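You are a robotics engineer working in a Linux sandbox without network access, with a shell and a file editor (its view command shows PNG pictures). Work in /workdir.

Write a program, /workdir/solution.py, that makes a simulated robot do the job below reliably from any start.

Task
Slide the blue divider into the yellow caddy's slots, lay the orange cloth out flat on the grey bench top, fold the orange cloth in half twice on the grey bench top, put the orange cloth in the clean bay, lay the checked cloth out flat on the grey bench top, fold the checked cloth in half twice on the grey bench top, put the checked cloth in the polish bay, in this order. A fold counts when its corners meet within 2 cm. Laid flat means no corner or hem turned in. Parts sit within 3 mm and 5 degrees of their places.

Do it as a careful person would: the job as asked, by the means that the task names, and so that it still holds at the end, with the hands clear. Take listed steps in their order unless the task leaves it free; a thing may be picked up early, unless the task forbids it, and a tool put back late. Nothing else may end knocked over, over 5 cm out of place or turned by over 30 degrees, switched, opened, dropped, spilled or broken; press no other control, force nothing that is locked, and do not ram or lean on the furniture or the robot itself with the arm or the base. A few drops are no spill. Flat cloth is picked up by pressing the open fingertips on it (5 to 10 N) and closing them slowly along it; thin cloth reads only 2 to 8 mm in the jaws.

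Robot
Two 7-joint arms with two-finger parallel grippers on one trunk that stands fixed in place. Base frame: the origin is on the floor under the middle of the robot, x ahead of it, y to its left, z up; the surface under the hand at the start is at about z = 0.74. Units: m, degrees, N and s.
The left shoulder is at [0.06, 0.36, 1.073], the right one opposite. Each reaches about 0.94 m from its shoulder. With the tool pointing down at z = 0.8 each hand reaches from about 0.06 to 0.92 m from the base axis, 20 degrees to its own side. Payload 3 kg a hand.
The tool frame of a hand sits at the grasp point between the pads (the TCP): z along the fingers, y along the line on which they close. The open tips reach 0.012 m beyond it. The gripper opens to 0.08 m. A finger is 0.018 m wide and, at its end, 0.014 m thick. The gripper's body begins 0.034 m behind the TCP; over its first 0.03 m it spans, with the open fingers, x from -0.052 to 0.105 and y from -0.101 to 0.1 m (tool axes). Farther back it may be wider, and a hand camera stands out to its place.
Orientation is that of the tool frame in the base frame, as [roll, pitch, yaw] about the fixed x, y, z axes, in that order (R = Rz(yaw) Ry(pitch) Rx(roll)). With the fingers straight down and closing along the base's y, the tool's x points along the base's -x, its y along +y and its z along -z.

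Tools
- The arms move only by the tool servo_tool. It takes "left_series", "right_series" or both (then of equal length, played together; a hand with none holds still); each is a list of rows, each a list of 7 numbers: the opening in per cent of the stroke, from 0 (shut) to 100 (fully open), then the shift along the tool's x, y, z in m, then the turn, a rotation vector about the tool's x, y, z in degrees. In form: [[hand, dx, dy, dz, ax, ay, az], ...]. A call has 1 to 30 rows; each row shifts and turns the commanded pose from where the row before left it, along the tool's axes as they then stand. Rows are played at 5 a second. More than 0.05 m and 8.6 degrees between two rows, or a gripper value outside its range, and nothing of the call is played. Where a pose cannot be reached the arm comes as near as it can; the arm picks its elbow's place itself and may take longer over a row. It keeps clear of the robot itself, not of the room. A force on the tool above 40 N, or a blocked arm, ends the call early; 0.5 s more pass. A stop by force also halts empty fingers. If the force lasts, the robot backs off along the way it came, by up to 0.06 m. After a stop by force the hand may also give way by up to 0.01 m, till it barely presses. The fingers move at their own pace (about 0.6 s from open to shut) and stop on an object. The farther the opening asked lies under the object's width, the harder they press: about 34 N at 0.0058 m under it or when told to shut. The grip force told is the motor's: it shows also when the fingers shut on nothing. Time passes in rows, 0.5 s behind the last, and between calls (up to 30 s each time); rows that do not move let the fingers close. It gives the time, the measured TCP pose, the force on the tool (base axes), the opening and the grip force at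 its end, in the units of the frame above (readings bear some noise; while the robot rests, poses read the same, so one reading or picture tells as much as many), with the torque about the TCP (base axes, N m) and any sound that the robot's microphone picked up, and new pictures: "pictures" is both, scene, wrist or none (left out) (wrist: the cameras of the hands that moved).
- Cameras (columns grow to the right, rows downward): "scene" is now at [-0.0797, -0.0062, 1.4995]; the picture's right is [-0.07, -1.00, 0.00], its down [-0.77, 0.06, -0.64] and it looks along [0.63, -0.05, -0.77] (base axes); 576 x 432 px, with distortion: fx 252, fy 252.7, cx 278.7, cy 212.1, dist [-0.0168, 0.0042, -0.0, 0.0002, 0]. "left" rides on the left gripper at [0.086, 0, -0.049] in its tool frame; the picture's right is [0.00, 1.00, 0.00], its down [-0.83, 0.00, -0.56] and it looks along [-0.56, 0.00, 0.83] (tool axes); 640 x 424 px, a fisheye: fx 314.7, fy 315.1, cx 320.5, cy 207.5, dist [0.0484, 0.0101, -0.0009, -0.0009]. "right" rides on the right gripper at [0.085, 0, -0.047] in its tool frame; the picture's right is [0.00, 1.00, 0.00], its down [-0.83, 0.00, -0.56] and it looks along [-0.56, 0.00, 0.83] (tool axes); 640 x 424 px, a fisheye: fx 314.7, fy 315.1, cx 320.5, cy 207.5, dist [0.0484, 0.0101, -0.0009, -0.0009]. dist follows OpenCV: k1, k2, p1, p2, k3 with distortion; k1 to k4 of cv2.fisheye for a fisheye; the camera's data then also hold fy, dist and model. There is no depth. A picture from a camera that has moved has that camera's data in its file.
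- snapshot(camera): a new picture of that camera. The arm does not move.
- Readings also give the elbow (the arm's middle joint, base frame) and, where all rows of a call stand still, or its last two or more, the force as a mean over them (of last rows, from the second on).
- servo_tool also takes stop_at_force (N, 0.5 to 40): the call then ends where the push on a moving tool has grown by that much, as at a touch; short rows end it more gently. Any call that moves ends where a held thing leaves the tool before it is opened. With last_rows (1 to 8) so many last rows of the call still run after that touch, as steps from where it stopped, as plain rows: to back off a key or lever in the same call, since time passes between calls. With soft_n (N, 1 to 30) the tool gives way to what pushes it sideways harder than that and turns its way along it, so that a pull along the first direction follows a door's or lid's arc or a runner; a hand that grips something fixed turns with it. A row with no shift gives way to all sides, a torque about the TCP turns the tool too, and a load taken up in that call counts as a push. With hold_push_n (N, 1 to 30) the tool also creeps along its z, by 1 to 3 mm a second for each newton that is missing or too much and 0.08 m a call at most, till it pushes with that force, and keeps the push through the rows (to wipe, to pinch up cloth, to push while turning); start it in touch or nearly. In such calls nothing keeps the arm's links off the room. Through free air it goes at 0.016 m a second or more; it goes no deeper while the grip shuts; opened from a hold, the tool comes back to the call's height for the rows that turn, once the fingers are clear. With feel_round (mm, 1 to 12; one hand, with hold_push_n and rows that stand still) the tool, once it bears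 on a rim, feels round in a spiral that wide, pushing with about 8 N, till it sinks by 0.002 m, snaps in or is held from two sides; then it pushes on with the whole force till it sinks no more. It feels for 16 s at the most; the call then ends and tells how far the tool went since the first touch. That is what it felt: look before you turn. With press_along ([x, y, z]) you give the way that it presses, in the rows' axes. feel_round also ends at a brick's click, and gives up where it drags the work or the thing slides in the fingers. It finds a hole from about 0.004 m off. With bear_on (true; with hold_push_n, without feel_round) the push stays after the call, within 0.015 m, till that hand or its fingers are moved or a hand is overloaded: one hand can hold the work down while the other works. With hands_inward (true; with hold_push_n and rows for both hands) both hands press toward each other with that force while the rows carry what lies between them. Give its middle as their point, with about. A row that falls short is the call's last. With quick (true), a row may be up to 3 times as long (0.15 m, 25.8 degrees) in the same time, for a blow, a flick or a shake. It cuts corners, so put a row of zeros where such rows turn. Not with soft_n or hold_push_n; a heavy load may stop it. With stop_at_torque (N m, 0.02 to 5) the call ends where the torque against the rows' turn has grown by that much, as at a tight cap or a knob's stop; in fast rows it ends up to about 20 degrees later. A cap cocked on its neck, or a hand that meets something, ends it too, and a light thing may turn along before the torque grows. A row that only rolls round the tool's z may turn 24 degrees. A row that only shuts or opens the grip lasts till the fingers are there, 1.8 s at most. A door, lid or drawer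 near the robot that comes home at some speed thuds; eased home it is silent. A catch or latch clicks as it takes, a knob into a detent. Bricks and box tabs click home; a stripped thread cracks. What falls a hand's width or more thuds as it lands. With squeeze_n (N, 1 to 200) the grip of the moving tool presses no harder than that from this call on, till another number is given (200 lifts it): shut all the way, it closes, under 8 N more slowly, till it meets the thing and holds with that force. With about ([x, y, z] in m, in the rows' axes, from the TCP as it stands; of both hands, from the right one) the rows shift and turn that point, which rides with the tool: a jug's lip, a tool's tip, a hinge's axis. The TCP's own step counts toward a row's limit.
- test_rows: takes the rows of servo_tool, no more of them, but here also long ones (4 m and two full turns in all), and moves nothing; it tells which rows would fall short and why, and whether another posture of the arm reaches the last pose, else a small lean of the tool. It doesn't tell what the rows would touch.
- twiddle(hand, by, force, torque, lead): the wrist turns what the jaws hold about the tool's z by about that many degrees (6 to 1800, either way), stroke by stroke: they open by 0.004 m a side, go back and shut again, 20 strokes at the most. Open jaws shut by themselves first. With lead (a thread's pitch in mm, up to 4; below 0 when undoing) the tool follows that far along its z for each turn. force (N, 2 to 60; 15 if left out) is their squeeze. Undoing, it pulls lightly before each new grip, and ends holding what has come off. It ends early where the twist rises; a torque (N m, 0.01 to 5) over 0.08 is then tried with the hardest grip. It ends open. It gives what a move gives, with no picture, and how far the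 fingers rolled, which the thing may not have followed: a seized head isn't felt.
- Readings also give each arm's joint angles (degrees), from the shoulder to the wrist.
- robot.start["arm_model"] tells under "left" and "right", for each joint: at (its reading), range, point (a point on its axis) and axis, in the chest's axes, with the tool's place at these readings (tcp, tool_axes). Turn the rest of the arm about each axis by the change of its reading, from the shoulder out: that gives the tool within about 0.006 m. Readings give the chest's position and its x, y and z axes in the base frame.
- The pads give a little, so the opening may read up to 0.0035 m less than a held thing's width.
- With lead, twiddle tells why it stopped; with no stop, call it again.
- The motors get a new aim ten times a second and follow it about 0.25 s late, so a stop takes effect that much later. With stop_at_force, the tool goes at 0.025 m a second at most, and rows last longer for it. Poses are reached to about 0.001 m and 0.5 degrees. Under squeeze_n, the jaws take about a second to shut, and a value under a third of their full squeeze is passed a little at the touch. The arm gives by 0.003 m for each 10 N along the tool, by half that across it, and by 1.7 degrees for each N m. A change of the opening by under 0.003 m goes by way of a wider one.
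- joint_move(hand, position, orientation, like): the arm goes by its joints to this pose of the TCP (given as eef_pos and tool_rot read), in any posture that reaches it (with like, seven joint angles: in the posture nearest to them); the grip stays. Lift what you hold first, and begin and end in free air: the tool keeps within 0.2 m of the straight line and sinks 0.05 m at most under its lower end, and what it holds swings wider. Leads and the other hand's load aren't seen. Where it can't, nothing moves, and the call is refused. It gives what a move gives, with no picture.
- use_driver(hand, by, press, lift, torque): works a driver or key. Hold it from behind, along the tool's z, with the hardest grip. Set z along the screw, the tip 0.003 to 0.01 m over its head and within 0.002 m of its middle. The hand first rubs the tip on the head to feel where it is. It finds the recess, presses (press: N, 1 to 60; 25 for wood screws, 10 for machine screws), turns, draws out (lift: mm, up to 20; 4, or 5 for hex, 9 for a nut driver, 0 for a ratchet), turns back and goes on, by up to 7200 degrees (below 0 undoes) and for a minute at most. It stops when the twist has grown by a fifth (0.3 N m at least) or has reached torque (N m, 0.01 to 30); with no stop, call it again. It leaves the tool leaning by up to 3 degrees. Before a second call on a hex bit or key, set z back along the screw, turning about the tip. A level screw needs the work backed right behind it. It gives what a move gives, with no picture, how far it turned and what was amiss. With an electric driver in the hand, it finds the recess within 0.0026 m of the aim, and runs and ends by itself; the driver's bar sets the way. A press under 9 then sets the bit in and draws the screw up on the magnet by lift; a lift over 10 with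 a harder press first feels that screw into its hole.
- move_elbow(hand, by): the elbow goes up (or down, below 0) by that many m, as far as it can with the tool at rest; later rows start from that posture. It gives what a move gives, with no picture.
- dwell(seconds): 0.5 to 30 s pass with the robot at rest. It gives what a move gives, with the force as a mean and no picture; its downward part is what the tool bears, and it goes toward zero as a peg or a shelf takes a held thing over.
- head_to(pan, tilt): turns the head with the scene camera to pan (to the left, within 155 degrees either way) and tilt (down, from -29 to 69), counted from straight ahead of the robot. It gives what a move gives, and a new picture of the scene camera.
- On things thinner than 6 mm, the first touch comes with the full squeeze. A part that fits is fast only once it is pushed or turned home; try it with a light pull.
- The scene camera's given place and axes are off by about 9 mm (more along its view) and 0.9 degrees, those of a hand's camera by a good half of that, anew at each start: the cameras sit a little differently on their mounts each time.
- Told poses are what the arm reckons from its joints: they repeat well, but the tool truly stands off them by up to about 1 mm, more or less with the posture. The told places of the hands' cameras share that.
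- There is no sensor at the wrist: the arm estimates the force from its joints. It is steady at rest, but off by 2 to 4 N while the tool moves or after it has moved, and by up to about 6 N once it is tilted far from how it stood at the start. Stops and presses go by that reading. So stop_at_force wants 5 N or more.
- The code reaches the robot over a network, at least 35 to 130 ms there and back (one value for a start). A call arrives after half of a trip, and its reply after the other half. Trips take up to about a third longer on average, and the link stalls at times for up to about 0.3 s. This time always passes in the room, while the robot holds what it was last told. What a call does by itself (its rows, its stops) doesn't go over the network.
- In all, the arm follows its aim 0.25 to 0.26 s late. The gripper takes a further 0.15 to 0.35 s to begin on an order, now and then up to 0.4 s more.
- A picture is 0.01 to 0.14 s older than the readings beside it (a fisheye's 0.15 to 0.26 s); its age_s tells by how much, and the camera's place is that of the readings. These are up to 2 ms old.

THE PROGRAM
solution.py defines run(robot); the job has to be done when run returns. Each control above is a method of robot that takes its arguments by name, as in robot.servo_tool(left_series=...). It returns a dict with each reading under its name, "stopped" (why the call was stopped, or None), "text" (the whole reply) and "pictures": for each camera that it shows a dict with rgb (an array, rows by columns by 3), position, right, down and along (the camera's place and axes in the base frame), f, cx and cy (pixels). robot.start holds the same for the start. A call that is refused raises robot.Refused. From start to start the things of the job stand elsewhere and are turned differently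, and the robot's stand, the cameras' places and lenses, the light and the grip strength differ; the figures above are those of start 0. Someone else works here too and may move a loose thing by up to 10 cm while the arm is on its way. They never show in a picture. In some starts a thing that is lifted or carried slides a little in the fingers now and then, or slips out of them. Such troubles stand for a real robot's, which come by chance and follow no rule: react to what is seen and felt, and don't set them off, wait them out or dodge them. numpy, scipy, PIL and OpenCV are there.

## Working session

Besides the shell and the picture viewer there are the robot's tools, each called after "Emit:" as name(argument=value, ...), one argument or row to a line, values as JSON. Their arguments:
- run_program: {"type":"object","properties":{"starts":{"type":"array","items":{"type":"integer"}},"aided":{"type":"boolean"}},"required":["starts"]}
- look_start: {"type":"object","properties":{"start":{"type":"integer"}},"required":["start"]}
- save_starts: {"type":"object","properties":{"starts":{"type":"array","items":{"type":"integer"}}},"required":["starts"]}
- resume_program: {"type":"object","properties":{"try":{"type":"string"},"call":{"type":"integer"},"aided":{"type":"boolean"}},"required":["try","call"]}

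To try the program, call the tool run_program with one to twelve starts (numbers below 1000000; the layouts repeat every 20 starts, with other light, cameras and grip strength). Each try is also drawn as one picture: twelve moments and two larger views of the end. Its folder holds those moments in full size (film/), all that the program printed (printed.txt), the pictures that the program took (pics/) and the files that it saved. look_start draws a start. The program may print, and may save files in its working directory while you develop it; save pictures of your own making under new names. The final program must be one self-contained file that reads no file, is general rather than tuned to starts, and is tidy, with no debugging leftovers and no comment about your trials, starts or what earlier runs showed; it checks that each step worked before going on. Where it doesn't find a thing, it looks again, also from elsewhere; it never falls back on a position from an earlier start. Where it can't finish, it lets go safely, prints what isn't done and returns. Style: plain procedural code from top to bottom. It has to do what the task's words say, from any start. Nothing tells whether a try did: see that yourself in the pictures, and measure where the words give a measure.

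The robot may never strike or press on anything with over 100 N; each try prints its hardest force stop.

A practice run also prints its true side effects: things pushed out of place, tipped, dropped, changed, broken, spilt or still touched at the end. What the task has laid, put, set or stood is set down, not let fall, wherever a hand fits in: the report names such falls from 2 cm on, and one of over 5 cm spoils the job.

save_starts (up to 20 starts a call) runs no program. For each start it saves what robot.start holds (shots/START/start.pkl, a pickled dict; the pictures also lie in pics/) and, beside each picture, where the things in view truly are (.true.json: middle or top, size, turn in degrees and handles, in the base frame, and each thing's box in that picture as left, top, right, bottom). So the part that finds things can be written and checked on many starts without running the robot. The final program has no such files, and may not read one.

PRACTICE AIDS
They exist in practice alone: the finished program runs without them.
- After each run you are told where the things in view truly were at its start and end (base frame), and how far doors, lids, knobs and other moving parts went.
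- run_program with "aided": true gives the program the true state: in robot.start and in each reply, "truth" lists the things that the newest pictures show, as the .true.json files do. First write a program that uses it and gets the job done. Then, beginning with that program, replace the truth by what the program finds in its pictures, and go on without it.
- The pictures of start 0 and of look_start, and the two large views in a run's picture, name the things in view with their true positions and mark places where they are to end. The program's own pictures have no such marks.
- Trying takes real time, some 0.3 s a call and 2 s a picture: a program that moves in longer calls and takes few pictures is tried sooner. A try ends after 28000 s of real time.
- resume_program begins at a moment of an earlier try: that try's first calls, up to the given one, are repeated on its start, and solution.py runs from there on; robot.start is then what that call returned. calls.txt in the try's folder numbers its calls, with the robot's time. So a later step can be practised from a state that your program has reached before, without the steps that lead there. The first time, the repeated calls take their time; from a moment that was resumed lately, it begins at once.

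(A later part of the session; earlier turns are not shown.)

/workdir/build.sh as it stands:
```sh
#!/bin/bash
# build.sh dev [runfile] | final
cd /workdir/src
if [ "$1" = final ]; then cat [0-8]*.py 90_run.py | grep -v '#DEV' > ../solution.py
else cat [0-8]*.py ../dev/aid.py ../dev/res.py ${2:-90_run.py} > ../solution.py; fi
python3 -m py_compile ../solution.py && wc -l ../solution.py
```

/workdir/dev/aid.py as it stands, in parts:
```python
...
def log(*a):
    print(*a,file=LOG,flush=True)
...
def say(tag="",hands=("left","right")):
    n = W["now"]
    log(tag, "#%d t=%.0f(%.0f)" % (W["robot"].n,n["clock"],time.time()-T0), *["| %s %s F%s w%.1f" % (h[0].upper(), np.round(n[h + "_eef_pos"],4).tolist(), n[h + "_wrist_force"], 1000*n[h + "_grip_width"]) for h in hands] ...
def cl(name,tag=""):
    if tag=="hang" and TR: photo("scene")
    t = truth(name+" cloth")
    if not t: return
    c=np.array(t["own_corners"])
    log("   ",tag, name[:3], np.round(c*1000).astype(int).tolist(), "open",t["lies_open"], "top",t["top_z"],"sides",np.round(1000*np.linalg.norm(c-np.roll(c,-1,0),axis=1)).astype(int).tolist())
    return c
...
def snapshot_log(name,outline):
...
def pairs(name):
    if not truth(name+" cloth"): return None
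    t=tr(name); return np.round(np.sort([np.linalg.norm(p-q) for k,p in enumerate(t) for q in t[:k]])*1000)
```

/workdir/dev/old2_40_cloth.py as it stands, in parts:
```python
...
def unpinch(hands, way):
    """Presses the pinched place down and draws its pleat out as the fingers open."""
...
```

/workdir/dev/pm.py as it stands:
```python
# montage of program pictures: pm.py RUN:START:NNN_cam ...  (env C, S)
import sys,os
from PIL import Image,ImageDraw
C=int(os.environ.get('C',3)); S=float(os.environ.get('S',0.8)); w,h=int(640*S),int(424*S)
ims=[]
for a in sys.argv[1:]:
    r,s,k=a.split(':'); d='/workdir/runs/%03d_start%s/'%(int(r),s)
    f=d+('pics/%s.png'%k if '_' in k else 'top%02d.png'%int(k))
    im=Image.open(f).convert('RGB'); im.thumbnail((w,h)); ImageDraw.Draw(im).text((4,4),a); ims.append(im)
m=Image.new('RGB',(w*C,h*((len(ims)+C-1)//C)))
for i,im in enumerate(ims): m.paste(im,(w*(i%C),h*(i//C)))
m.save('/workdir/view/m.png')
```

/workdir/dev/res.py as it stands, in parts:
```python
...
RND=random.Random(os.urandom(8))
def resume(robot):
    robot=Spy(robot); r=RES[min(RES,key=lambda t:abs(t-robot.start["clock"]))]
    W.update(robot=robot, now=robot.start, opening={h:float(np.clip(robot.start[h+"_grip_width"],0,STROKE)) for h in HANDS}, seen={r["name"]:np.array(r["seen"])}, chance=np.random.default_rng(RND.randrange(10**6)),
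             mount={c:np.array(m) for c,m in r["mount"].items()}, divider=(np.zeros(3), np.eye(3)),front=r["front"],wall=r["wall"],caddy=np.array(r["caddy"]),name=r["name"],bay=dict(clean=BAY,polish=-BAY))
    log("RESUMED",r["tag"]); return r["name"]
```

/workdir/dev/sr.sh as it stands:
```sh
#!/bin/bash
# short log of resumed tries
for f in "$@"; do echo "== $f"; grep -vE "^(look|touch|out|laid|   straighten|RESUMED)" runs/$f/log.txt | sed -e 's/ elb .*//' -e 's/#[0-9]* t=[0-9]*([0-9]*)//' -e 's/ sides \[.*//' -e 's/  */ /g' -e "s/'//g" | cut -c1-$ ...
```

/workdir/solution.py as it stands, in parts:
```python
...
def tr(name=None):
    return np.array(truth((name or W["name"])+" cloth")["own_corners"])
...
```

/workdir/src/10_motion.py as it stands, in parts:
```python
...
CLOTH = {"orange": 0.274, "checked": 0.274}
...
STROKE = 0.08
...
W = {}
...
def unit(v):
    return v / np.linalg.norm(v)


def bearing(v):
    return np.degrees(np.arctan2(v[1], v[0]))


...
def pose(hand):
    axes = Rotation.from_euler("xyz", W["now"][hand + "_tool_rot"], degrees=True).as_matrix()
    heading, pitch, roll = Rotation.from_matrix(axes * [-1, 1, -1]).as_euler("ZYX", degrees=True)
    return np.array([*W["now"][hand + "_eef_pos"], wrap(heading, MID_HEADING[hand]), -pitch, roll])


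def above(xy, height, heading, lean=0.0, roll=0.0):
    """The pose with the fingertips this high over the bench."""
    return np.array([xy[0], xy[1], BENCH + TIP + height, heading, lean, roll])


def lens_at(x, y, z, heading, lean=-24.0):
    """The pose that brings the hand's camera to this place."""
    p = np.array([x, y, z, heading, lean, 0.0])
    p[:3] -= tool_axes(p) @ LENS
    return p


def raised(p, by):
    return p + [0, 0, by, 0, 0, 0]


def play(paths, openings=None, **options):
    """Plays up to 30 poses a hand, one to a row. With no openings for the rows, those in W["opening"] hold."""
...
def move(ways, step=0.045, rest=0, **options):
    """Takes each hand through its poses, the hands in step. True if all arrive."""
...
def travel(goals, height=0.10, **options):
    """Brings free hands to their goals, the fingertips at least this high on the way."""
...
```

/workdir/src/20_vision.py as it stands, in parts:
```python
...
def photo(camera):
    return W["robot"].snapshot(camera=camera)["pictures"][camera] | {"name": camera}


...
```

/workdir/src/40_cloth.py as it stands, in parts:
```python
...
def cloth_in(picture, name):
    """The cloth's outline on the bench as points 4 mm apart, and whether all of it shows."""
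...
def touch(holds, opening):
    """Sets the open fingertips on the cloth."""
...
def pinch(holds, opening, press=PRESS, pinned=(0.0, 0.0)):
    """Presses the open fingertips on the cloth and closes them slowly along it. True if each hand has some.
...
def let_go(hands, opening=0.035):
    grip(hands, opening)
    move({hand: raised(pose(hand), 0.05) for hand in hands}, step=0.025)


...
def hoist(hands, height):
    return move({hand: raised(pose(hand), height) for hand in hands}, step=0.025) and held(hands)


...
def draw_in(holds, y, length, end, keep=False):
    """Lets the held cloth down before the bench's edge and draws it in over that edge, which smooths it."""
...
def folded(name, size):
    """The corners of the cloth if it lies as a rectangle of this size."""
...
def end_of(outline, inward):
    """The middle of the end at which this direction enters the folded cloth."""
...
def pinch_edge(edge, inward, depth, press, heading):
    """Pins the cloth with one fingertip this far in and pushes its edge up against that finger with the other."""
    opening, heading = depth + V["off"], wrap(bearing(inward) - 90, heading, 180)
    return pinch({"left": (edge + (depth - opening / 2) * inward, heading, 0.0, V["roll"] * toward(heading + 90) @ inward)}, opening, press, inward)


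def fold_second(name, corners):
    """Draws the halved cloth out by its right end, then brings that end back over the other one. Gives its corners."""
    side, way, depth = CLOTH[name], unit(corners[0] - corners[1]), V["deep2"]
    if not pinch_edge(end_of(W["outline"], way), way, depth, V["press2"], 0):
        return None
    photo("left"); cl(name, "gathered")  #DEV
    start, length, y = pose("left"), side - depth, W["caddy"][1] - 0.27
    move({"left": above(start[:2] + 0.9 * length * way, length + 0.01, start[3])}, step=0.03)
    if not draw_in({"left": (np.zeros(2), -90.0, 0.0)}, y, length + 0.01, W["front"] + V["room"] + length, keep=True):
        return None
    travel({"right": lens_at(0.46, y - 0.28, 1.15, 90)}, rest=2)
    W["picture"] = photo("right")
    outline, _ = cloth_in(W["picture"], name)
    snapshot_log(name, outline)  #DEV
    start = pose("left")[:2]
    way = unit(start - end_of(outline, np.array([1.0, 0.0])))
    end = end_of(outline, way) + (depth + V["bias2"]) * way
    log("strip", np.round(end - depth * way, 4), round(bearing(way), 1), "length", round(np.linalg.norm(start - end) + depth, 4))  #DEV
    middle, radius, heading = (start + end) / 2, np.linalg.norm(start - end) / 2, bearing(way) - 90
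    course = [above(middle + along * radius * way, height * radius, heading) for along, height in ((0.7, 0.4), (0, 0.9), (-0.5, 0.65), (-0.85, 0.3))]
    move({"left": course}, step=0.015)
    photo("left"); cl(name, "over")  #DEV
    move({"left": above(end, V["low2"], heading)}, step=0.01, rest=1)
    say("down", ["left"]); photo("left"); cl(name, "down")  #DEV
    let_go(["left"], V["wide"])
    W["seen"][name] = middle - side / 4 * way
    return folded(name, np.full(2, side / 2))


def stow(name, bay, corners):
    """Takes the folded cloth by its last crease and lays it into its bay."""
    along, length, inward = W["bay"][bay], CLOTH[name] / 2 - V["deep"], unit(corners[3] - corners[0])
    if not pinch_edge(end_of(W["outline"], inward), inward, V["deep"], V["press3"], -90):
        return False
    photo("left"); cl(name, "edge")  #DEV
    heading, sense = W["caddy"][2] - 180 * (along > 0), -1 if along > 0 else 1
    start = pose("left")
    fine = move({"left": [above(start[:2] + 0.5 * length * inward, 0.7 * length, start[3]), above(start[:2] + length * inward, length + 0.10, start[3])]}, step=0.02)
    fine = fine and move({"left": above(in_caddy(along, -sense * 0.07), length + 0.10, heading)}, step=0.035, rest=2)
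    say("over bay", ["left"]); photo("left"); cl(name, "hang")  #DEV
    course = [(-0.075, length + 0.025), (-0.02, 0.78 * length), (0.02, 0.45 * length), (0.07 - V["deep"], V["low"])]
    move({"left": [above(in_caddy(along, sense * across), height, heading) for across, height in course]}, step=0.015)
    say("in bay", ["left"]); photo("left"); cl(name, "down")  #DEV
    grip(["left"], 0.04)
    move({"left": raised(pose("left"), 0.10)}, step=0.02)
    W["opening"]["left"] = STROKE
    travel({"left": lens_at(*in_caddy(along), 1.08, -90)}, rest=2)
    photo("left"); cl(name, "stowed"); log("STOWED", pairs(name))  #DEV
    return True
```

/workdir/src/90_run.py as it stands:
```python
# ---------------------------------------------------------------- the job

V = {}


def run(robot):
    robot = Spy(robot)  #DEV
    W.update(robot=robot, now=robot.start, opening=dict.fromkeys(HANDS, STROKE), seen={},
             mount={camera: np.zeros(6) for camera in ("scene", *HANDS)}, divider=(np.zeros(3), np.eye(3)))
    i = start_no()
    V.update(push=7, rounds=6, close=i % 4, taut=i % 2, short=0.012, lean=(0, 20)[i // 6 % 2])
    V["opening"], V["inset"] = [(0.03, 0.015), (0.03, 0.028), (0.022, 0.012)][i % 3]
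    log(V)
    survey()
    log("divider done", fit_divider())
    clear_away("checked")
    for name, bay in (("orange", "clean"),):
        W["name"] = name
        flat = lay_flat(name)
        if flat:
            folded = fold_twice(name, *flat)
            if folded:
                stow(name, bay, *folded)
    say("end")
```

View /workdir/view/m.png

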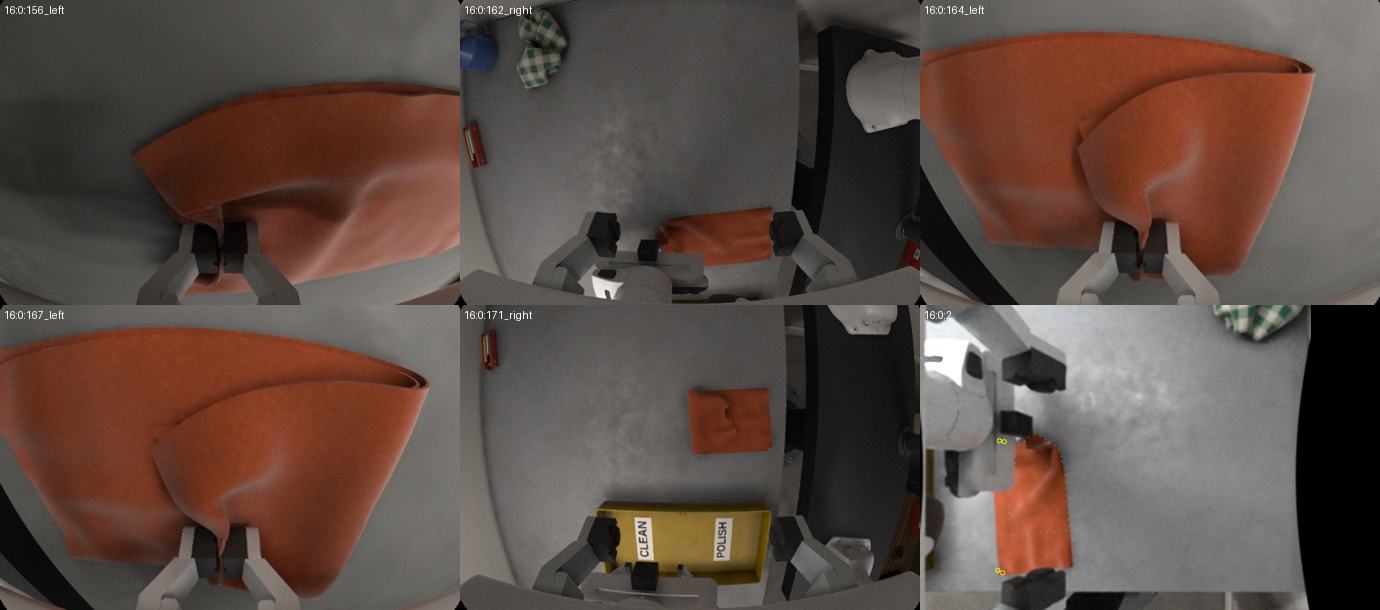

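```bash
cd /workdir; python3 - <<'E'
s=open('src/40_cloth.py').read()
i=s.index('def fold_second('); j=s.index('def stow(')
s=s[:i]+'''def unpinch(hands, opening, press):
    """Presses the shut fingers on the cloth and opens them slowly along it, which spreads what they had gathered."""
    steps = np.linspace(0, opening, int(opening / V["stride"]) + 1)
    play({hand: [raised(pose(hand), -press - 0.0002 * (i % 2)) for i in range(len(steps) + 2)] for hand in hands}, [0, *steps, opening])
    say("unpinched", hands)  #DEV
    move({hand: raised(pose(hand), 0.05) for hand in hands}, step=0.025)


def fold_second(name, corners):
    """Draws the halved cloth out by its left end, then brings that end back over the other one. Gives its corners."""
    side, way, depth = CLOTH[name], unit(corners[1] - corners[0]), V["deep2"]
    if not pinch({"left": (end_of(W["outline"], way) + depth * way, bearing(way), 0.0)}, V["op2"], V["press2"]):
        return None
    photo("left"); cl(name, "gathered")  #DEV
    start, length, y = pose("left"), side - depth, W["caddy"][1] - 0.27
    move({"left": above(start[:2] + 0.8 * length * way, length + 0.01, start[3])}, step=0.03)
    if not draw_in({"left": (np.zeros(2), 0.0, 0.0)}, y, length + 0.01, W["front"] + V["room"] + length, keep=True):
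        return None
    travel({"right": lens_at(0.44, y - 0.29, 1.15, 90, 0)}, rest=2)
    W["picture"] = photo("right")
    outline, _ = cloth_in(W["picture"], name)
    snapshot_log(name, outline)  #DEV
    start = pose("left")[:2]
    way = unit(start - end_of(outline, np.array([1.0, 0.0])))
    end = end_of(outline, way) + (depth + V["bias2"]) * way
    log("strip", np.round(end - depth * way, 4), round(bearing(way), 1), "length", round(np.linalg.norm(start - end) + depth, 4))  #DEV
    middle, radius, heading = (start + end) / 2, np.linalg.norm(start - end) / 2, bearing(way)
    course = [above(middle + along * radius * way, height * radius, heading) for along, height in ((0.7, 0.4), (0, 0.9), (-0.5, 0.65), (-0.85, 0.3))]
    move({"left": course}, step=0.015)
    photo("left"); cl(name, "over")  #DEV
    move({"left": [above(end, 0.015, heading), above(end, V["low2"], heading)]}, step=0.006, rest=1)
    say("down", ["left"]); photo("left"); cl(name, "down")  #DEV
    unpinch(["left"], V["wide"], V["press4"])
    W["seen"][name] = middle - side / 4 * way
    return folded(name, np.full(2, side / 2))


'''+s[j:]
open('src/40_cloth.py','w').write(s)
E
cat > dev/x14.py <<'E'
V = dict(pics=False, stride=0.005)
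def pick(**k):
    c={a:RND.choice(b) for a,b in k.items()}; V.update(c); log("VARIANT",c)
def run(robot):
    name=resume(robot); W["opening"].update(left=STROKE,right=STROKE)
    pick(deep2=[0.014],op2=[0.045],press2=[0.0022],room=[0.05],bias2=[0.0],low2=[0.004],wide=[0.06],press4=[0.003],deep=[0.04],off=[0.006],roll=[1.5],press3=[0.003],low=[0.016])
    corners=folded(name,np.array([0.137,0.274]))
    corners=fold_second(name,corners)
    if corners is not None: stow(name,"clean",corners)
E
./build.sh dev ../dev/x14.py
```

```text
1163 ../solution.py
```

Emit:
resume_program(
  try="012_start0",
  call=119,
  aided=true,
)

```text
start 0: the program ran to its end; ended at 282 s after 19 calls; force stops 0; side effects: none; picture: runs/017_start0/film.png
truly, at the start (base frame, m): blue divider middle [0.489, 0.421, 0.78], turned -70.0 degrees; orange cloth middle [0.412, -0.271, 0.758], its own corners [[0.389, -0.289, 0.741], [0.35, -0.206, 0.741], [0.438, -0.183, 0.741], [0.485, -0.351, 0.741]], 30% lying open; grey bench top top [0.645, 0.295, 0.74], turned 90.0 degrees; clean bay top [0.57, 0.25, 0.744], turned -180.0 degrees; checked cloth middle [0.638, -0.255, 0.757], its own corners [[0.694, -0.303, 0.744], [0.683, -0.192, 0.743], [0.63, -0.143, 0.744], [0.603, -0.316, 0.745]], 27% lying open; polish bay top [0.38, 0.25, 0.744], turned -180.0 degrees; yellow wiper caddy middle [0.475, 0.25, 0.767], turned -180.0 degrees; divider rest middle [0.489, 0.421, 0.751], turned -70.0 degrees
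truly, at the end (base frame, m): blue divider middle [0.489, 0.421, 0.78], turned -70.0 degrees; orange cloth middle [0.408, -0.039, 0.753], its own corners [[0.378, -0.142, 0.759], [0.383, -0.071, 0.75], [0.372, -0.077, 0.753], [0.313, -0.059, 0.742]], 28% lying open; clean bay top [0.57, 0.25, 0.744], turned -180.0 degrees; checked cloth middle [0.771, -0.438, 0.759], its own corners [[0.738, -0.497, 0.741], [0.795, -0.463, 0.741], [0.767, -0.404, 0.741], [0.729, -0.39, 0.741]], 21% lying open; polish bay top [0.38, 0.25, 0.744], turned -180.0 degrees; yellow wiper caddy middle [0.475, 0.25, 0.767], turned -180.0 degrees; divider rest middle [0.489, 0.421, 0.751], turned -70.0 degrees
```

```bash
cd /workdir; N=230 dev/sr.sh 017_start0; cat > dev/pa.sh <<'E'
#!/bin/bash
# montage of all program pictures of a resumed try from number $3 on
cd /workdir; python3 dev/pm.py $(ls runs/$(printf %03d $1)_start$2/pics | grep png | awk -F_ -v a=${3:-0} '$1+0>=a' | sed -e 's/.png//' -e "s/^/$1:$2:/")
E
chmod +x dev/pa.sh; C=4 S=0.55 dev/pa.sh 17 0 153
```

```text
== 017_start0
VARIANT {deep2: 0.014, op2: 0.045, press2: 0.0022, room: 0.05, bias2: 0.0, low2: 0.004, wide: 0.06, press4: 0.003, deep: 0.04, off: 0.006, roll: 1.5, press3: 0.003, low: 0.016}
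 seen ora [[329, -260, 743], [327, 13, 745], [330, 14, 741], [329, -263, 741]] open 0.51 top 0.75
FOLDED [0.14 0.27] corners [2. 3. 4. 4.] sides 3 rect [0.138 0.278] PAIRS [ 4. 5. 273. 274. 276. 277.]
pinch | L [0.3969, -0.0018, 0.7549] F[-1.0, 0.0, 8.8] w2.4
 gathered ora [[328, -256, 743], [349, 15, 748], [348, 15, 741], [328, -259, 741]] open 0.47 top 0.755
 SHORT [[0.001, 0.033, 0.045, 0.3, 0.0, 0.0]] stops so far: 2, the hardest at 40 N
 seen ora [[366, -108, 754], [523, -49, 749], [386, -54, 759], [316, -28, 741]] open 0.36 top 0.769
strip [ 0.3409 -0.0185] -0.5 length 0.215
 over ora [[368, -118, 758], [394, -42, 758], [377, -53, 757], [314, -29, 741]] open 0.29 top 0.794
down | L [0.3546, -0.0186, 0.7574] F[-1.3, -0.4, 4.6] w2.4
 down ora [[369, -119, 758], [381, -45, 747], [369, -51, 754], [312, -29, 745]] open 0.28 top 0.785
unpinched | L [0.3555, -0.0192, 0.756] F[-0.4, 2.3, 9.6] w59.9
 seen ora [[378, -142, 759], [383, -71, 750], [372, -77, 753], [313, -59, 742]] open 0.28 top 0.789
FOLDED [0.14 0.14] corners [36. 1. 4. 15.] sides 27 rect [0.157 0.181] PAIRS [ 13. 63. 66. 71. 72. 107.]
```

View /workdir/view/m.png

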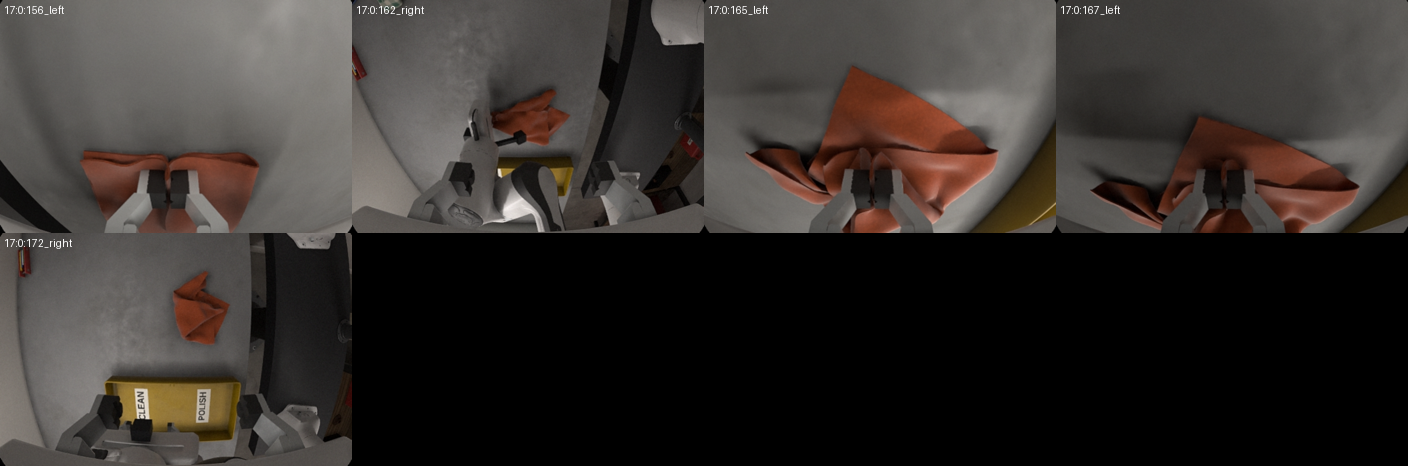

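```bash
cd /workdir; sed -n '120,140p' runs/017_start0/calls.txt | cut -c1-220; grep -E "^(touch|out|laid|look)" runs/017_start0/log.txt | cut -c1-160
```

```text
120 238.4 s servo_tool
121 238.5 s snapshot
122 242.7 s servo_tool
123 244.3 s servo_tool
124 248.9 s servo_tool
125 249.0 s snapshot
126 251.8 s servo_tool
127 255.8 s servo_tool
128 259.4 s servo_tool
129 262.0 s servo_tool
130 262.1 s snapshot
131 266.2 s servo_tool
132 266.4 s snapshot
133 268.4 s servo_tool
134 268.4 s snapshot
135 277.2 s servo_tool
136 278.4 s servo_tool
137 282.2 s servo_tool
138 282.3 s snapshot
look01 #2 t=238(4) elb 0.24 [32, -1, 11, 110, -17, 89, -44]
touch #4 t=244(12) | L [0.3969, -0.0005, 0.7549] F[-0.3, 1.9, 4.5] w45.1 elb 0.20 [13, 8, -8, 127, 2, 45, -76]
out #8 t=256(55) | L [0.2098, -0.019, 0.7976] F[0.8, 0.6, 1.1] w2.4 elb 0.20 [13, 8, -8, 127, 2, 45, -76]
laid #9 t=259(74) | L [0.5562, -0.0206, 0.7622] F[-1.5, -0.7, 1.6] w2.4 elb 0.20 [13, 8, -8, 127, 2, 45, -76]
look02 #11 t=262(84) elb 0.16 [21, -27, -2, 141, 0, 66, -70]
look03 #19 t=282(148) elb 0.29 [33, 14, 20, 91, -19, 95, -35]
```

```bash
cd /workdir; python3 - <<'E'
s=open('src/40_cloth.py').read()
i=s.index('def unpinch('); j=s.index('def stow(')
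s=s[:i]+'''def iron(holds, start, end):
    """Presses the fingertips lightly on the cloth and opens them along it, which draws out a wrinkle between them."""
    if touch(holds, start):
        steps = np.linspace(start, end, 7)
        play({hand: [raised(pose(hand), -V["press4"])] * (len(steps) + 2) for hand in holds}, [start, *steps, end])
        say("ironed", holds)  #DEV
        move({hand: raised(pose(hand), 0.05) for hand in holds}, step=0.025)


def fold_second(name, corners):
    """Draws the halved cloth out by its right end, then brings that end back over the other one. Gives its corners."""
    side, way, depth = CLOTH[name], unit(corners[0] - corners[1]), V["deep2"]
    if not pinch_edge(end_of(W["outline"], way) + V["hemward"] * unit(corners[3] - corners[0]), way, depth, V["press2"], 0):
        return None
    photo("left"); cl(name, "gathered")  #DEV
    start, length, y = pose("left"), side - depth, W["caddy"][1] - 0.27
    move({"left": above(start[:2] + 0.9 * length * way, length + 0.01, start[3])}, step=0.03)
    if not draw_in({"left": (np.zeros(2), -90.0, 0.0)}, y, length + 0.01, W["front"] + V["room"] + length, keep=True):
        return None
    start, radius = pose("left")[:2], length / 2 - depth / 2
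    move({"left": [above(start - [along * radius, 0], height * radius, -90) for along, height in ((0.3, 0.4), (1, 0.9))]}, step=0.015, rest=2)
    W["picture"] = photo("left")
    outline, _ = cloth_in(W["picture"], name)
    snapshot_log(name, outline)  #DEV
    way = np.array([1.0, 0.0])
    for _ in range(3):
        end = end_of(outline, way) + V["hemward"] * np.array([-way[1], way[0]])
        way = unit(start - end)
    log("strip", np.round(end, 4), round(bearing(way), 1), "length", round(np.linalg.norm(start - end) + depth, 4))  #DEV
    course = [above(end + (depth + V["bias2"] + along) * way, height, bearing(way) - 90) for along, height in ((0.5 * radius, 0.65 * radius), (0.15 * radius, 0.3 * radius), (0, V["low2"]))]
    move({"left": course}, step=0.012, rest=1)
    say("down", ["left"]); photo("left"); cl(name, "down")  #DEV
    let_go(["left"], V["wide"])
    photo("left"); cl(name, "released"); log(pairs(name))  #DEV
    iron({"left": (end + V["ironed"] * way, bearing(way), 0.0)}, V["from"], STROKE)
    W["seen"][name] = end + side / 4 * way
    return folded(name, np.full(2, side / 2))


'''+s[j:]
open('src/40_cloth.py','w').write(s)
E
cat > dev/x14.py <<'E'
V = dict(pics=False, stride=0.005)
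def pick(**k):
    c={a:RND.choice(b) for a,b in k.items()}; V.update(c); log("VARIANT",c)
def run(robot):
    name=resume(robot); W["opening"].update(left=STROKE,right=STROKE)
    V["from"]=0.035
    pick(deep2=[0.028],hemward=[0.0],ironed=[0.022],press2=[0.0022],room=[0.05],bias2=[0.0],low2=[0.012],wide=[0.04],press4=[0.0],deep=[0.04],off=[0.006],roll=[1.5],press3=[0.003],low=[0.016])
    corners=folded(name,np.array([0.137,0.274]))
    corners=fold_second(name,corners)
    if corners is not None: stow(name,"clean",corners)
E
./build.sh dev ../dev/x14.py
```

```text
1166 ../solution.py
```

Emit:
resume_program(
  try="012_start0",
  call=119,
  aided=true,
)

```text
start 0: the program ran to its end; ended at 310 s after 36 calls; force stops 0; side effects: none; picture: runs/018_start0/film.png
truly, at the start (base frame, m): blue divider middle [0.489, 0.421, 0.78], turned -70.0 degrees; orange cloth middle [0.412, -0.271, 0.758], its own corners [[0.389, -0.289, 0.741], [0.35, -0.206, 0.741], [0.438, -0.183, 0.741], [0.485, -0.351, 0.741]], 30% lying open; grey bench top top [0.645, 0.295, 0.74], turned 90.0 degrees; clean bay top [0.57, 0.25, 0.744], turned -180.0 degrees; checked cloth middle [0.638, -0.255, 0.757], its own corners [[0.694, -0.303, 0.744], [0.683, -0.192, 0.743], [0.63, -0.143, 0.744], [0.603, -0.316, 0.745]], 27% lying open; polish bay top [0.38, 0.25, 0.744], turned -180.0 degrees; yellow wiper caddy middle [0.475, 0.25, 0.767], turned -180.0 degrees; divider rest middle [0.489, 0.421, 0.751], turned -70.0 degrees
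truly, at the end (base frame, m): blue divider middle [0.489, 0.421, 0.78], turned -70.0 degrees; orange cloth middle [0.568, 0.253, 0.754], its own corners [[0.616, 0.321, 0.771], [0.605, 0.318, 0.745], [0.612, 0.33, 0.745], [0.603, 0.303, 0.759]], 24% lying open; grey bench top top [0.645, 0.295, 0.74], turned 90.0 degrees; clean bay top [0.57, 0.25, 0.744], turned -180.0 degrees; checked cloth middle [0.771, -0.438, 0.759], its own corners [[0.738, -0.497, 0.741], [0.795, -0.463, 0.741], [0.767, -0.404, 0.741], [0.729, -0.39, 0.741]], 21% lying open; polish bay top [0.38, 0.25, 0.744], turned -180.0 degrees; yellow wiper caddy middle [0.475, 0.25, 0.767], turned -180.0 degrees; divider rest middle [0.489, 0.421, 0.751], turned -70.0 degrees; oil can middle [0.955, -0.429, 0.833], turned -110.0 degrees; hex key set middle [0.995, -0.24, 0.754], turned 102.0 degrees
```

```bash
cd /workdir; N=200 dev/sr.sh 018_start0; C=4 S=0.55 dev/pa.sh 18 0 153
```

```text
== 018_start0
VARIANT {deep2: 0.028, hemward: 0.0, ironed: 0.022, press2: 0.0022, room: 0.05, bias2: 0.0, low2: 0.012, wide: 0.04, press4: 0.0, deep: 0.04, off: 0.006, roll: 1.5, press3: 0.003, low: 0.016}
 seen ora [[329, -260, 743], [327, 13, 745], [330, 14, 741], [329, -263, 741]] open 0.51 top 0.75
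FOLDED [0.14 0.27] corners [2. 3. 4. 4.] sides 3 rect [0.138 0.278] PAIRS [ 4. 5. 273. 274. 276. 277.]
pinch | L [0.3964, -0.2366, 0.7541] F[-1.8, -3.9, 6.4] w2.7
 gathered ora [[354, -257, 769], [326, 5, 745], [330, 5, 741], [361, -259, 749]] open 0.48 top 0.77
 seen ora [[456, 14, 868], [297, 28, 741], [287, 41, 747], [401, -7, 816]] open 0.29 top 0.868
strip [ 0.2896 -0.0178] -0.8 length 0.2796
down | L [0.3182, -0.0184, 0.7646] F[-0.1, -0.7, 1.3] w2.7
 down ora [[302, 25, 767], [297, 28, 741], [286, 42, 747], [318, 11, 745]] open 0.25 top 0.774
 released ora [[301, 29, 746], [297, 28, 741], [287, 42, 748], [316, 14, 745]] open 0.25 top 0.766
[ 6. 19. 19. 21. 24. 40.]
ironed | L [0.3126, -0.0187, 0.756] F[-2.2, -0.4, 8.7] w79.9
 seen ora [[305, 58, 741], [298, 26, 741], [287, 40, 748], [317, 30, 744]] open 0.25 top 0.761
FOLDED [0.14 0.14] corners [ 7. 5. 6. 13.] sides 6 rect [0.142 0.138] PAIRS [19. 20. 26. 31. 32. 33.]
pinch | L [0.3871, -0.0198, 0.7554] F[1.1, -0.4, 11.0] w3.5
 edge ora [[298, 50, 741], [288, 20, 741], [276, 34, 748], [308, 24, 744]] open 0.21 top 0.772
over bay | L [0.5718, 0.3182, 0.9492] F[-0.8, -0.7, -0.1] w3.5
 hang ora [[618, 364, 851], [607, 311, 811], [608, 335, 814], [607, 331, 852]] open 0.09 top 0.963
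in bay | L [0.571, 0.22, 0.7695] F[-0.3, -0.7, 1.7] w3.5
 down ora [[616, 320, 772], [605, 318, 745], [612, 330, 745], [603, 303, 759]] open 0.2 top 0.787
 stowed ora [[616, 321, 771], [605, 318, 745], [612, 330, 745], [603, 303, 759]] open 0.24 top 0.775
STOWED [14. 21. 25. 28. 28. 32.]
```

View /workdir/view/m.png

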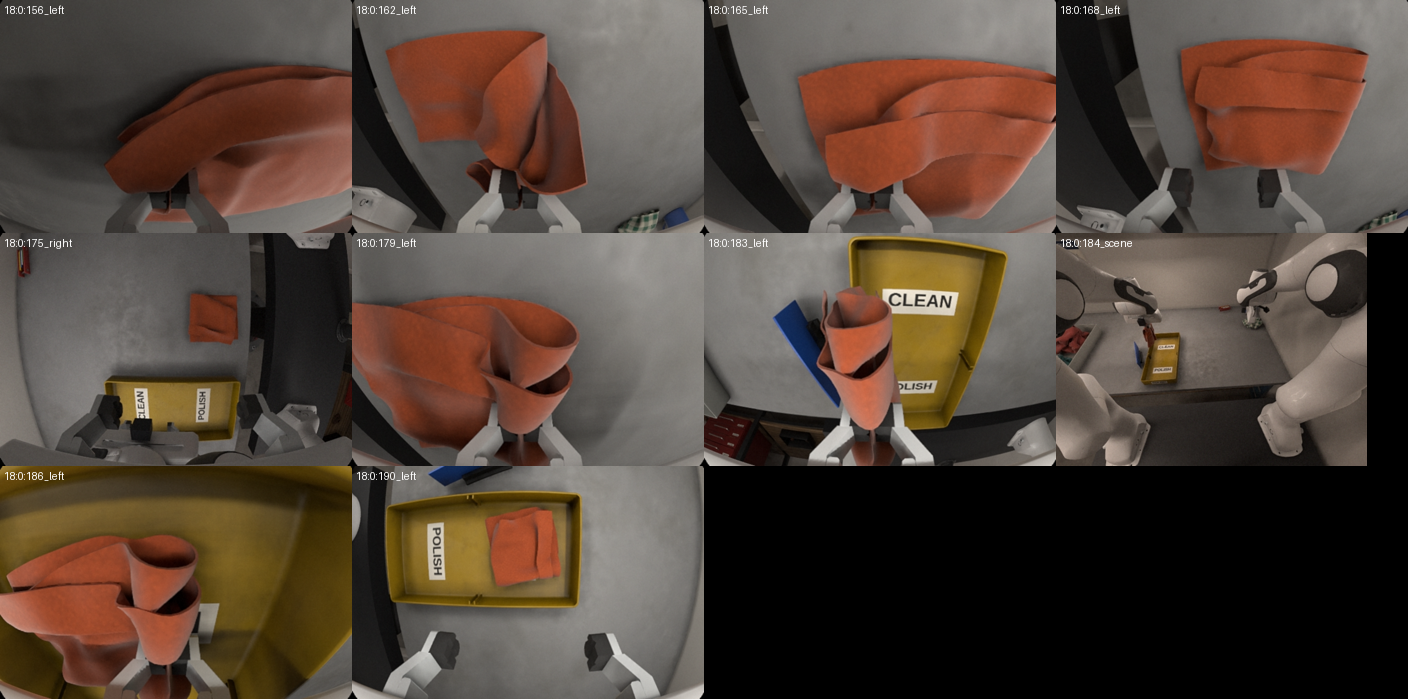

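```bash
cd /workdir
cat > dev/x15.py <<'E'
V = dict(pics=False, stride=0.005)
def classic(name, corners):
    side, way, up = CLOTH[name], unit(corners[0] - corners[1]), unit(corners[0] - corners[3])
    t=tr(); t=t[np.argsort(t[:,1])]; B,A=t[:2,:2].mean(0),t[2:,:2].mean(0)
    kind,d,h=V["kind"],V["deep2"],V["from_hem"]
    if kind=="end":
        ok=pinch_edge(B+h*up,way,d,V["press2"],0); a,b=d,h; turn=0
    elif kind=="hem":
        ok=pinch_edge(B+h*way,up,d,V["press2"],-90); a,b=h,d; turn=0
    elif kind=="diag":
        g=unit(way+up); ok=pinch_edge(B,g,d,V["press2"],-45); a=b=d/2**.5; turn=-90
    elif kind=="across":
        g=unit(way+up); ok=pinch({"left":(B+d*g,bearing(g),0.0)},V["op2"],V["press2"]); a=b=d/2**.5; turn=-90
    if not ok: return
    photo("left"); cl(name, "gathered")
    start,end=pose("left"),A-a*way+b*up+V["bias2"]*way
    middle,radius=(start[:2]+end)/2,np.linalg.norm(end-start[:2])/2
    arc = [(-0.7, 0.45), (0, V["high"]), (0.5, 0.65), (0.85, 0.3)]
    def at(along,height): 
        f=(along+1)/2
        return above(middle+along*radius*way+V["swing"]*height/radius*up, height, start[3]+turn*f*V["turn"], V["lean"]*f, V["tilt"]*f)
    course=[at(along,height*radius) for along,height in arc]
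    move({"left":course[:2]},step=0.015); photo("left"); cl(name,"top")
    move({"left":course[2:]+[at(1,V["low2"])]},step=0.012,rest=1)
    say("down", ["left"]); photo("left"); cl(name, "down")
    let_go(["left"], V["wide"])
    travel({"left": lens_at(*(A+0.07*up-0.07*way-[0.02,0]), 0.93, 0)}, rest=2)
    photo("left"); cl(name,"end"); log("PAIRS",pairs(name))
def run(robot):
    name=resume(robot); W["opening"].update(left=STROKE,right=STROKE)
    V.update(kind="end",deep2=0.032,from_hem=0.02,press2=0.0022,bias2=0.0,low2=0.012,wide=0.04,off=0.006,roll=1.0,high=0.9,turn=1,lean=0,tilt=0,swing=0,op2=0.06)
    V.update(OVER); log("VARIANT",OVER)
    corners=folded(name,np.array([0.137,0.274]))
    classic(name,corners)
E
cat > dev/b.sh <<'E'
#!/bin/bash
# b.sh xNN "k=v,..."
cd /workdir; ./build.sh dev ../dev/$1.py >/dev/null && echo "OVER=dict($2)" >> solution.py && python3 -m py_compile solution.py && echo built
E
chmod +x dev/b.sh; dev/b.sh x15 'kind="end",from_hem=0.018'
```

```text
built
```

Emit:
resume_program(
  try="012_start0",
  call=119,
  aided=true,
)

```text
start 0: the program ran to its end; ended at 260 s after 14 calls; force stops 0; side effects: none; picture: runs/019_start0/film.png
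truly, at the start (base frame, m): blue divider middle [0.489, 0.421, 0.78], turned -70.0 degrees; orange cloth middle [0.412, -0.271, 0.758], its own corners [[0.389, -0.289, 0.741], [0.35, -0.206, 0.741], [0.438, -0.183, 0.741], [0.485, -0.351, 0.741]], 30% lying open; grey bench top top [0.645, 0.295, 0.74], turned 90.0 degrees; clean bay top [0.57, 0.25, 0.744], turned -180.0 degrees; checked cloth middle [0.638, -0.255, 0.757], its own corners [[0.694, -0.303, 0.744], [0.683, -0.192, 0.743], [0.63, -0.143, 0.744], [0.603, -0.316, 0.745]], 27% lying open; polish bay top [0.38, 0.25, 0.744], turned -180.0 degrees; yellow wiper caddy middle [0.475, 0.25, 0.767], turned -180.0 degrees; divider rest middle [0.489, 0.421, 0.751], turned -70.0 degrees
truly, at the end (base frame, m): blue divider middle [0.489, 0.421, 0.78], turned -70.0 degrees; orange cloth middle [0.389, -0.057, 0.746], its own corners [[0.332, 0.001, 0.771], [0.325, 0.01, 0.745], [0.328, 0.01, 0.741], [0.336, -0.019, 0.764]], 24% lying open; grey bench top top [0.645, 0.295, 0.74], turned 90.0 degrees; clean bay top [0.57, 0.25, 0.744], turned -180.0 degrees; checked cloth middle [0.771, -0.438, 0.759], its own corners [[0.738, -0.497, 0.741], [0.795, -0.463, 0.741], [0.767, -0.404, 0.741], [0.729, -0.39, 0.741]], 21% lying open; polish bay top [0.38, 0.25, 0.744], turned -180.0 degrees; yellow wiper caddy middle [0.475, 0.25, 0.767], turned -180.0 degrees; oil can middle [0.955, -0.429, 0.833], turned -110.0 degrees; hex key set middle [0.995, -0.24, 0.754], turned 102.0 degrees
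```

```bash
cd /workdir; dev/b.sh x15 'kind="hem",from_hem=0.012,deep2=0.036'
```

```text
built
```

Emit:
resume_program(
  try="012_start0",
  call=119,
  aided=true,
)

```text
start 0: the program ran to its end; ended at 263 s after 14 calls; force stops 0; side effects: none; picture: runs/020_start0/film.png
truly, at the start (base frame, m): blue divider middle [0.489, 0.421, 0.78], turned -70.0 degrees; orange cloth middle [0.412, -0.271, 0.758], its own corners [[0.389, -0.289, 0.741], [0.35, -0.206, 0.741], [0.438, -0.183, 0.741], [0.485, -0.351, 0.741]], 30% lying open; grey bench top top [0.645, 0.295, 0.74], turned 90.0 degrees; clean bay top [0.57, 0.25, 0.744], turned -180.0 degrees; checked cloth middle [0.638, -0.255, 0.757], its own corners [[0.694, -0.303, 0.744], [0.683, -0.192, 0.743], [0.63, -0.143, 0.744], [0.603, -0.316, 0.745]], 27% lying open; polish bay top [0.38, 0.25, 0.744], turned -180.0 degrees; yellow wiper caddy middle [0.475, 0.25, 0.767], turned -180.0 degrees; divider rest middle [0.489, 0.421, 0.751], turned -70.0 degrees
truly, at the end (base frame, m): blue divider middle [0.489, 0.421, 0.78], turned -70.0 degrees; orange cloth middle [0.381, -0.07, 0.749], its own corners [[0.346, 0.025, 0.767], [0.325, 0.009, 0.745], [0.33, 0.012, 0.741], [0.3, -0.2, 0.741]], 33% lying open; grey bench top top [0.645, 0.295, 0.74], turned 90.0 degrees; clean bay top [0.57, 0.25, 0.744], turned -180.0 degrees; checked cloth middle [0.771, -0.438, 0.759], its own corners [[0.738, -0.497, 0.741], [0.795, -0.463, 0.741], [0.767, -0.404, 0.741], [0.729, -0.39, 0.741]], 21% lying open; polish bay top [0.38, 0.25, 0.744], turned -180.0 degrees; yellow wiper caddy middle [0.475, 0.25, 0.767], turned -180.0 degrees; oil can middle [0.955, -0.429, 0.833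], turned -110.0 degrees; hex key set middle [0.995, -0.24, 0.754], turned 102.0 degrees
```

```bash
cd /workdir; dev/b.sh x15 'kind="across",deep2=0.024,op2=0.06,press2=0.004'
```

```text
built
```

Emit:
resume_program(
  try="012_start0",
  call=119,
  aided=true,
)

```text
start 0: the program ran to its end; ended at 265 s after 14 calls; force stops 0; side effects: none; picture: runs/021_start0/film.png
truly, at the start (base frame, m): blue divider middle [0.489, 0.421, 0.78], turned -70.0 degrees; orange cloth middle [0.412, -0.271, 0.758], its own corners [[0.389, -0.289, 0.741], [0.35, -0.206, 0.741], [0.438, -0.183, 0.741], [0.485, -0.351, 0.741]], 30% lying open; grey bench top top [0.645, 0.295, 0.74], turned 90.0 degrees; clean bay top [0.57, 0.25, 0.744], turned -180.0 degrees; checked cloth middle [0.638, -0.255, 0.757], its own corners [[0.694, -0.303, 0.744], [0.683, -0.192, 0.743], [0.63, -0.143, 0.744], [0.603, -0.316, 0.745]], 27% lying open; polish bay top [0.38, 0.25, 0.744], turned -180.0 degrees; yellow wiper caddy middle [0.475, 0.25, 0.767], turned -180.0 degrees; divider rest middle [0.489, 0.421, 0.751], turned -70.0 degrees
truly, at the end (base frame, m): blue divider middle [0.489, 0.421, 0.78], turned -70.0 degrees; orange cloth middle [0.384, -0.062, 0.748], its own corners [[0.331, 0.018, 0.767], [0.317, -0.01, 0.744], [0.32, -0.01, 0.741], [0.34, 0.016, 0.759]], 24% lying open; grey bench top top [0.645, 0.295, 0.74], turned 90.0 degrees; clean bay top [0.57, 0.25, 0.744], turned -180.0 degrees; checked cloth middle [0.771, -0.438, 0.759], its own corners [[0.738, -0.497, 0.741], [0.795, -0.463, 0.741], [0.767, -0.404, 0.741], [0.729, -0.39, 0.741]], 21% lying open; polish bay top [0.38, 0.25, 0.744], turned -180.0 degrees; yellow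 wiper caddy middle [0.475, 0.25, 0.767], turned -180.0 degrees; oil can middle [0.955, -0.429, 0.833], turned -110.0 degrees; hex key set middle [0.995, -0.24, 0.754], turned 102.0 degrees
```

```bash
cd /workdir; N=200 dev/sr.sh 019_start0 020_start0 021_start0 | grep -v "FOLDED\|seen"; cat > dev/pb.sh <<'E'
#!/bin/bash
# montage of the program pictures from number $1 on, of the resumed tries RUN:START ...
cd /workdir; n=$1; shift; python3 dev/pm.py $(for a in "$@"; do r=${a%:*}; s=${a#*:}; ls runs/$(printf %03d $r)_start$s/pics | grep png | awk -F_ -v a=$n '$1+0>=a' | sed -e 's/.png//' -e "s/^/$r:$s:/"; done)
E
chmod +x dev/pb.sh; C=4 S=0.55 dev/pb.sh 153 19:0 20:0 21:0
```

```text
== 019_start0
VARIANT {kind: end, from_hem: 0.018}
pinch | L [0.347, -0.2309, 0.7545] F[-1.2, -1.1, 4.9] w4.6
 gathered ora [[338, -232, 761], [325, 9, 745], [328, 10, 741], [331, -231, 747]] open 0.46 top 0.761
 top ora [[337, -125, 851], [325, 9, 745], [328, 10, 741], [330, -124, 837]] open 0.31 top 0.851
down | L [0.3465, -0.0189, 0.7655] F[-0.4, -1.4, 3.8] w3.8
 down ora [[342, -20, 769], [325, 10, 748], [328, 10, 741], [331, -19, 759]] open 0.24 top 0.771
 end ora [[332, 1, 771], [325, 10, 745], [328, 10, 741], [336, -19, 764]] open 0.24 top 0.771
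PAIRS [ 5. 22. 28. 32. 36. 38.]
== 020_start0
VARIANT {kind: hem, from_hem: 0.012, deep2: 0.036}
pinch | L [0.3643, -0.2514, 0.7553] F[-2.7, -1.4, 9.1] w2.4
 gathered ora [[364, -260, 742], [325, 8, 745], [330, 11, 741], [338, -264, 741]] open 0.48 top 0.76
 top ora [[365, -132, 847], [325, 8, 746], [330, 11, 741], [332, -262, 742]] open 0.42 top 0.865
down | L [0.3642, 0.0023, 0.7646] F[0.3, -0.4, 1.7] w2.4
 down ora [[364, -7, 752], [325, 9, 744], [330, 12, 741], [300, -200, 741]] open 0.32 top 0.775
 end ora [[346, 25, 767], [325, 9, 745], [330, 12, 741], [300, -200, 741]] open 0.33 top 0.775
PAIRS [ 7. 33. 34. 211. 214. 231.]
== 021_start0
VARIANT {kind: across, deep2: 0.024, op2: 0.06, press2: 0.004}
pinch | L [0.346, -0.2459, 0.7545] F[-1.5, -1.0, 7.8] w3.8
 gathered ora [[328, -262, 755], [317, -11, 745], [320, -10, 741], [333, -260, 759]] open 0.45 top 0.762
 top ora [[322, -123, 856], [317, -10, 745], [320, -10, 741], [327, -125, 860]] open 0.29 top 0.864
down | L [0.345, -0.0038, 0.7634] F[-1.7, -0.8, 0.9] w3.8
 down ora [[329, 14, 763], [318, -10, 744], [321, -10, 741], [331, 9, 767]] open 0.23 top 0.775
 end ora [[331, 18, 767], [317, -10, 744], [320, -10, 741], [340, 16, 759]] open 0.24 top 0.772
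PAIRS [ 4. 12. 37. 38. 39. 40.]
```

View /workdir/view/m.png

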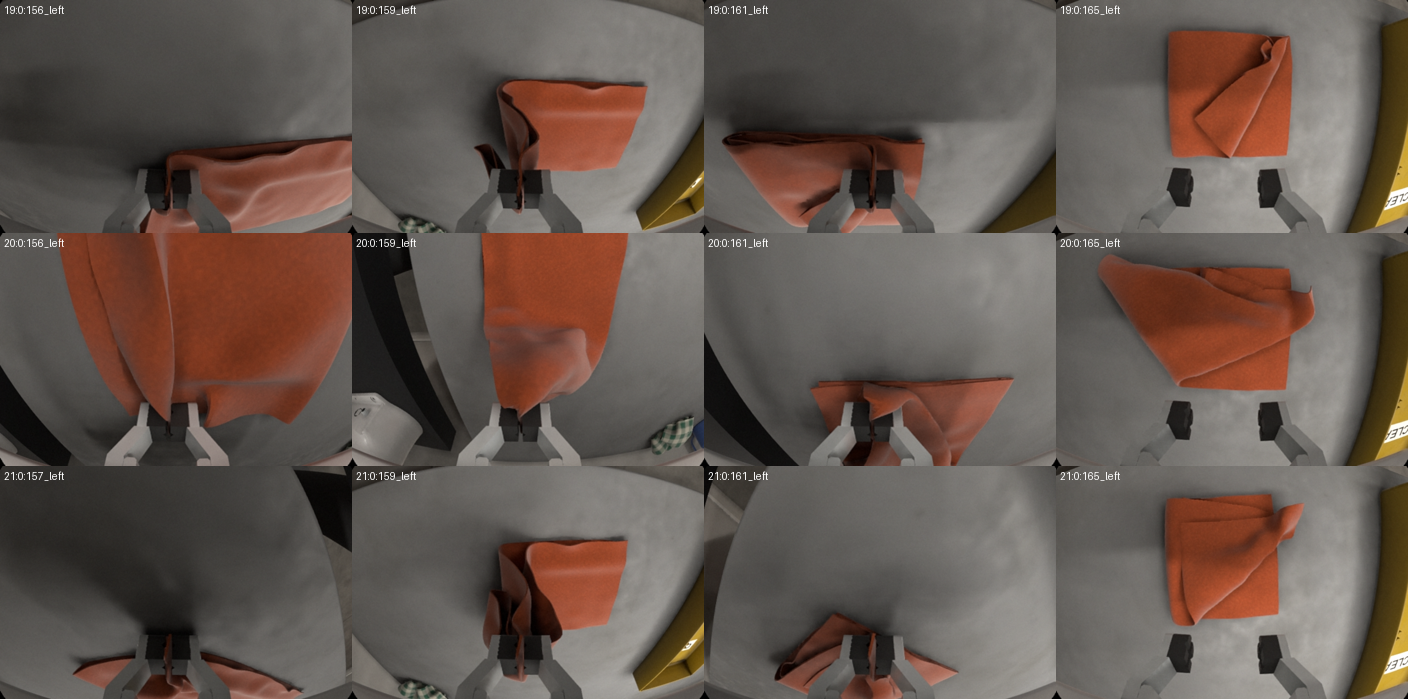

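```bash
cd /workdir
cat > dev/x16.py <<'E'
V = dict(pics=False, stride=0.005)
def lifted(name, corners):
    side, way, up = CLOTH[name], unit(corners[0] - corners[1]), unit(corners[0] - corners[3])
    t=tr(); m=t[:,:2].mean(0)+V["from_hem"]*up-V["bias2"]*way
    if not pinch({"left": (m, bearing(way) - 90, 0.0)}, V["op2"], V["press2"]): return
    photo("left"); cl(name, "gathered")
    y = W["caddy"][1] - 0.27; length=V["length"]
    hoist(["left"], length); photo("left"); cl(name,"up")
    draw_in({"left": (np.zeros(2), V["head"], 0.0)}, y, length, W["front"] + 0.03 + length)
    travel({"left": lens_at(*(pose("left")[:2]-[0.10,0]), 0.96, 0)}, rest=2)
    photo("left"); cl(name,"end"); log("PAIRS",pairs(name))
def run(robot):
    name=resume(robot); W["opening"].update(left=STROKE,right=STROKE)
    V.update(from_hem=0.122,press2=0.0022,bias2=0.0,op2=0.05,length=0.19,head=-90.0)
    V.update(OVER); log("VARIANT",OVER)
    corners=folded(name,np.array([0.137,0.274]))
    lifted(name,corners)
E
dev/b.sh x16 'from_hem=0.122'
```

```text
built
```

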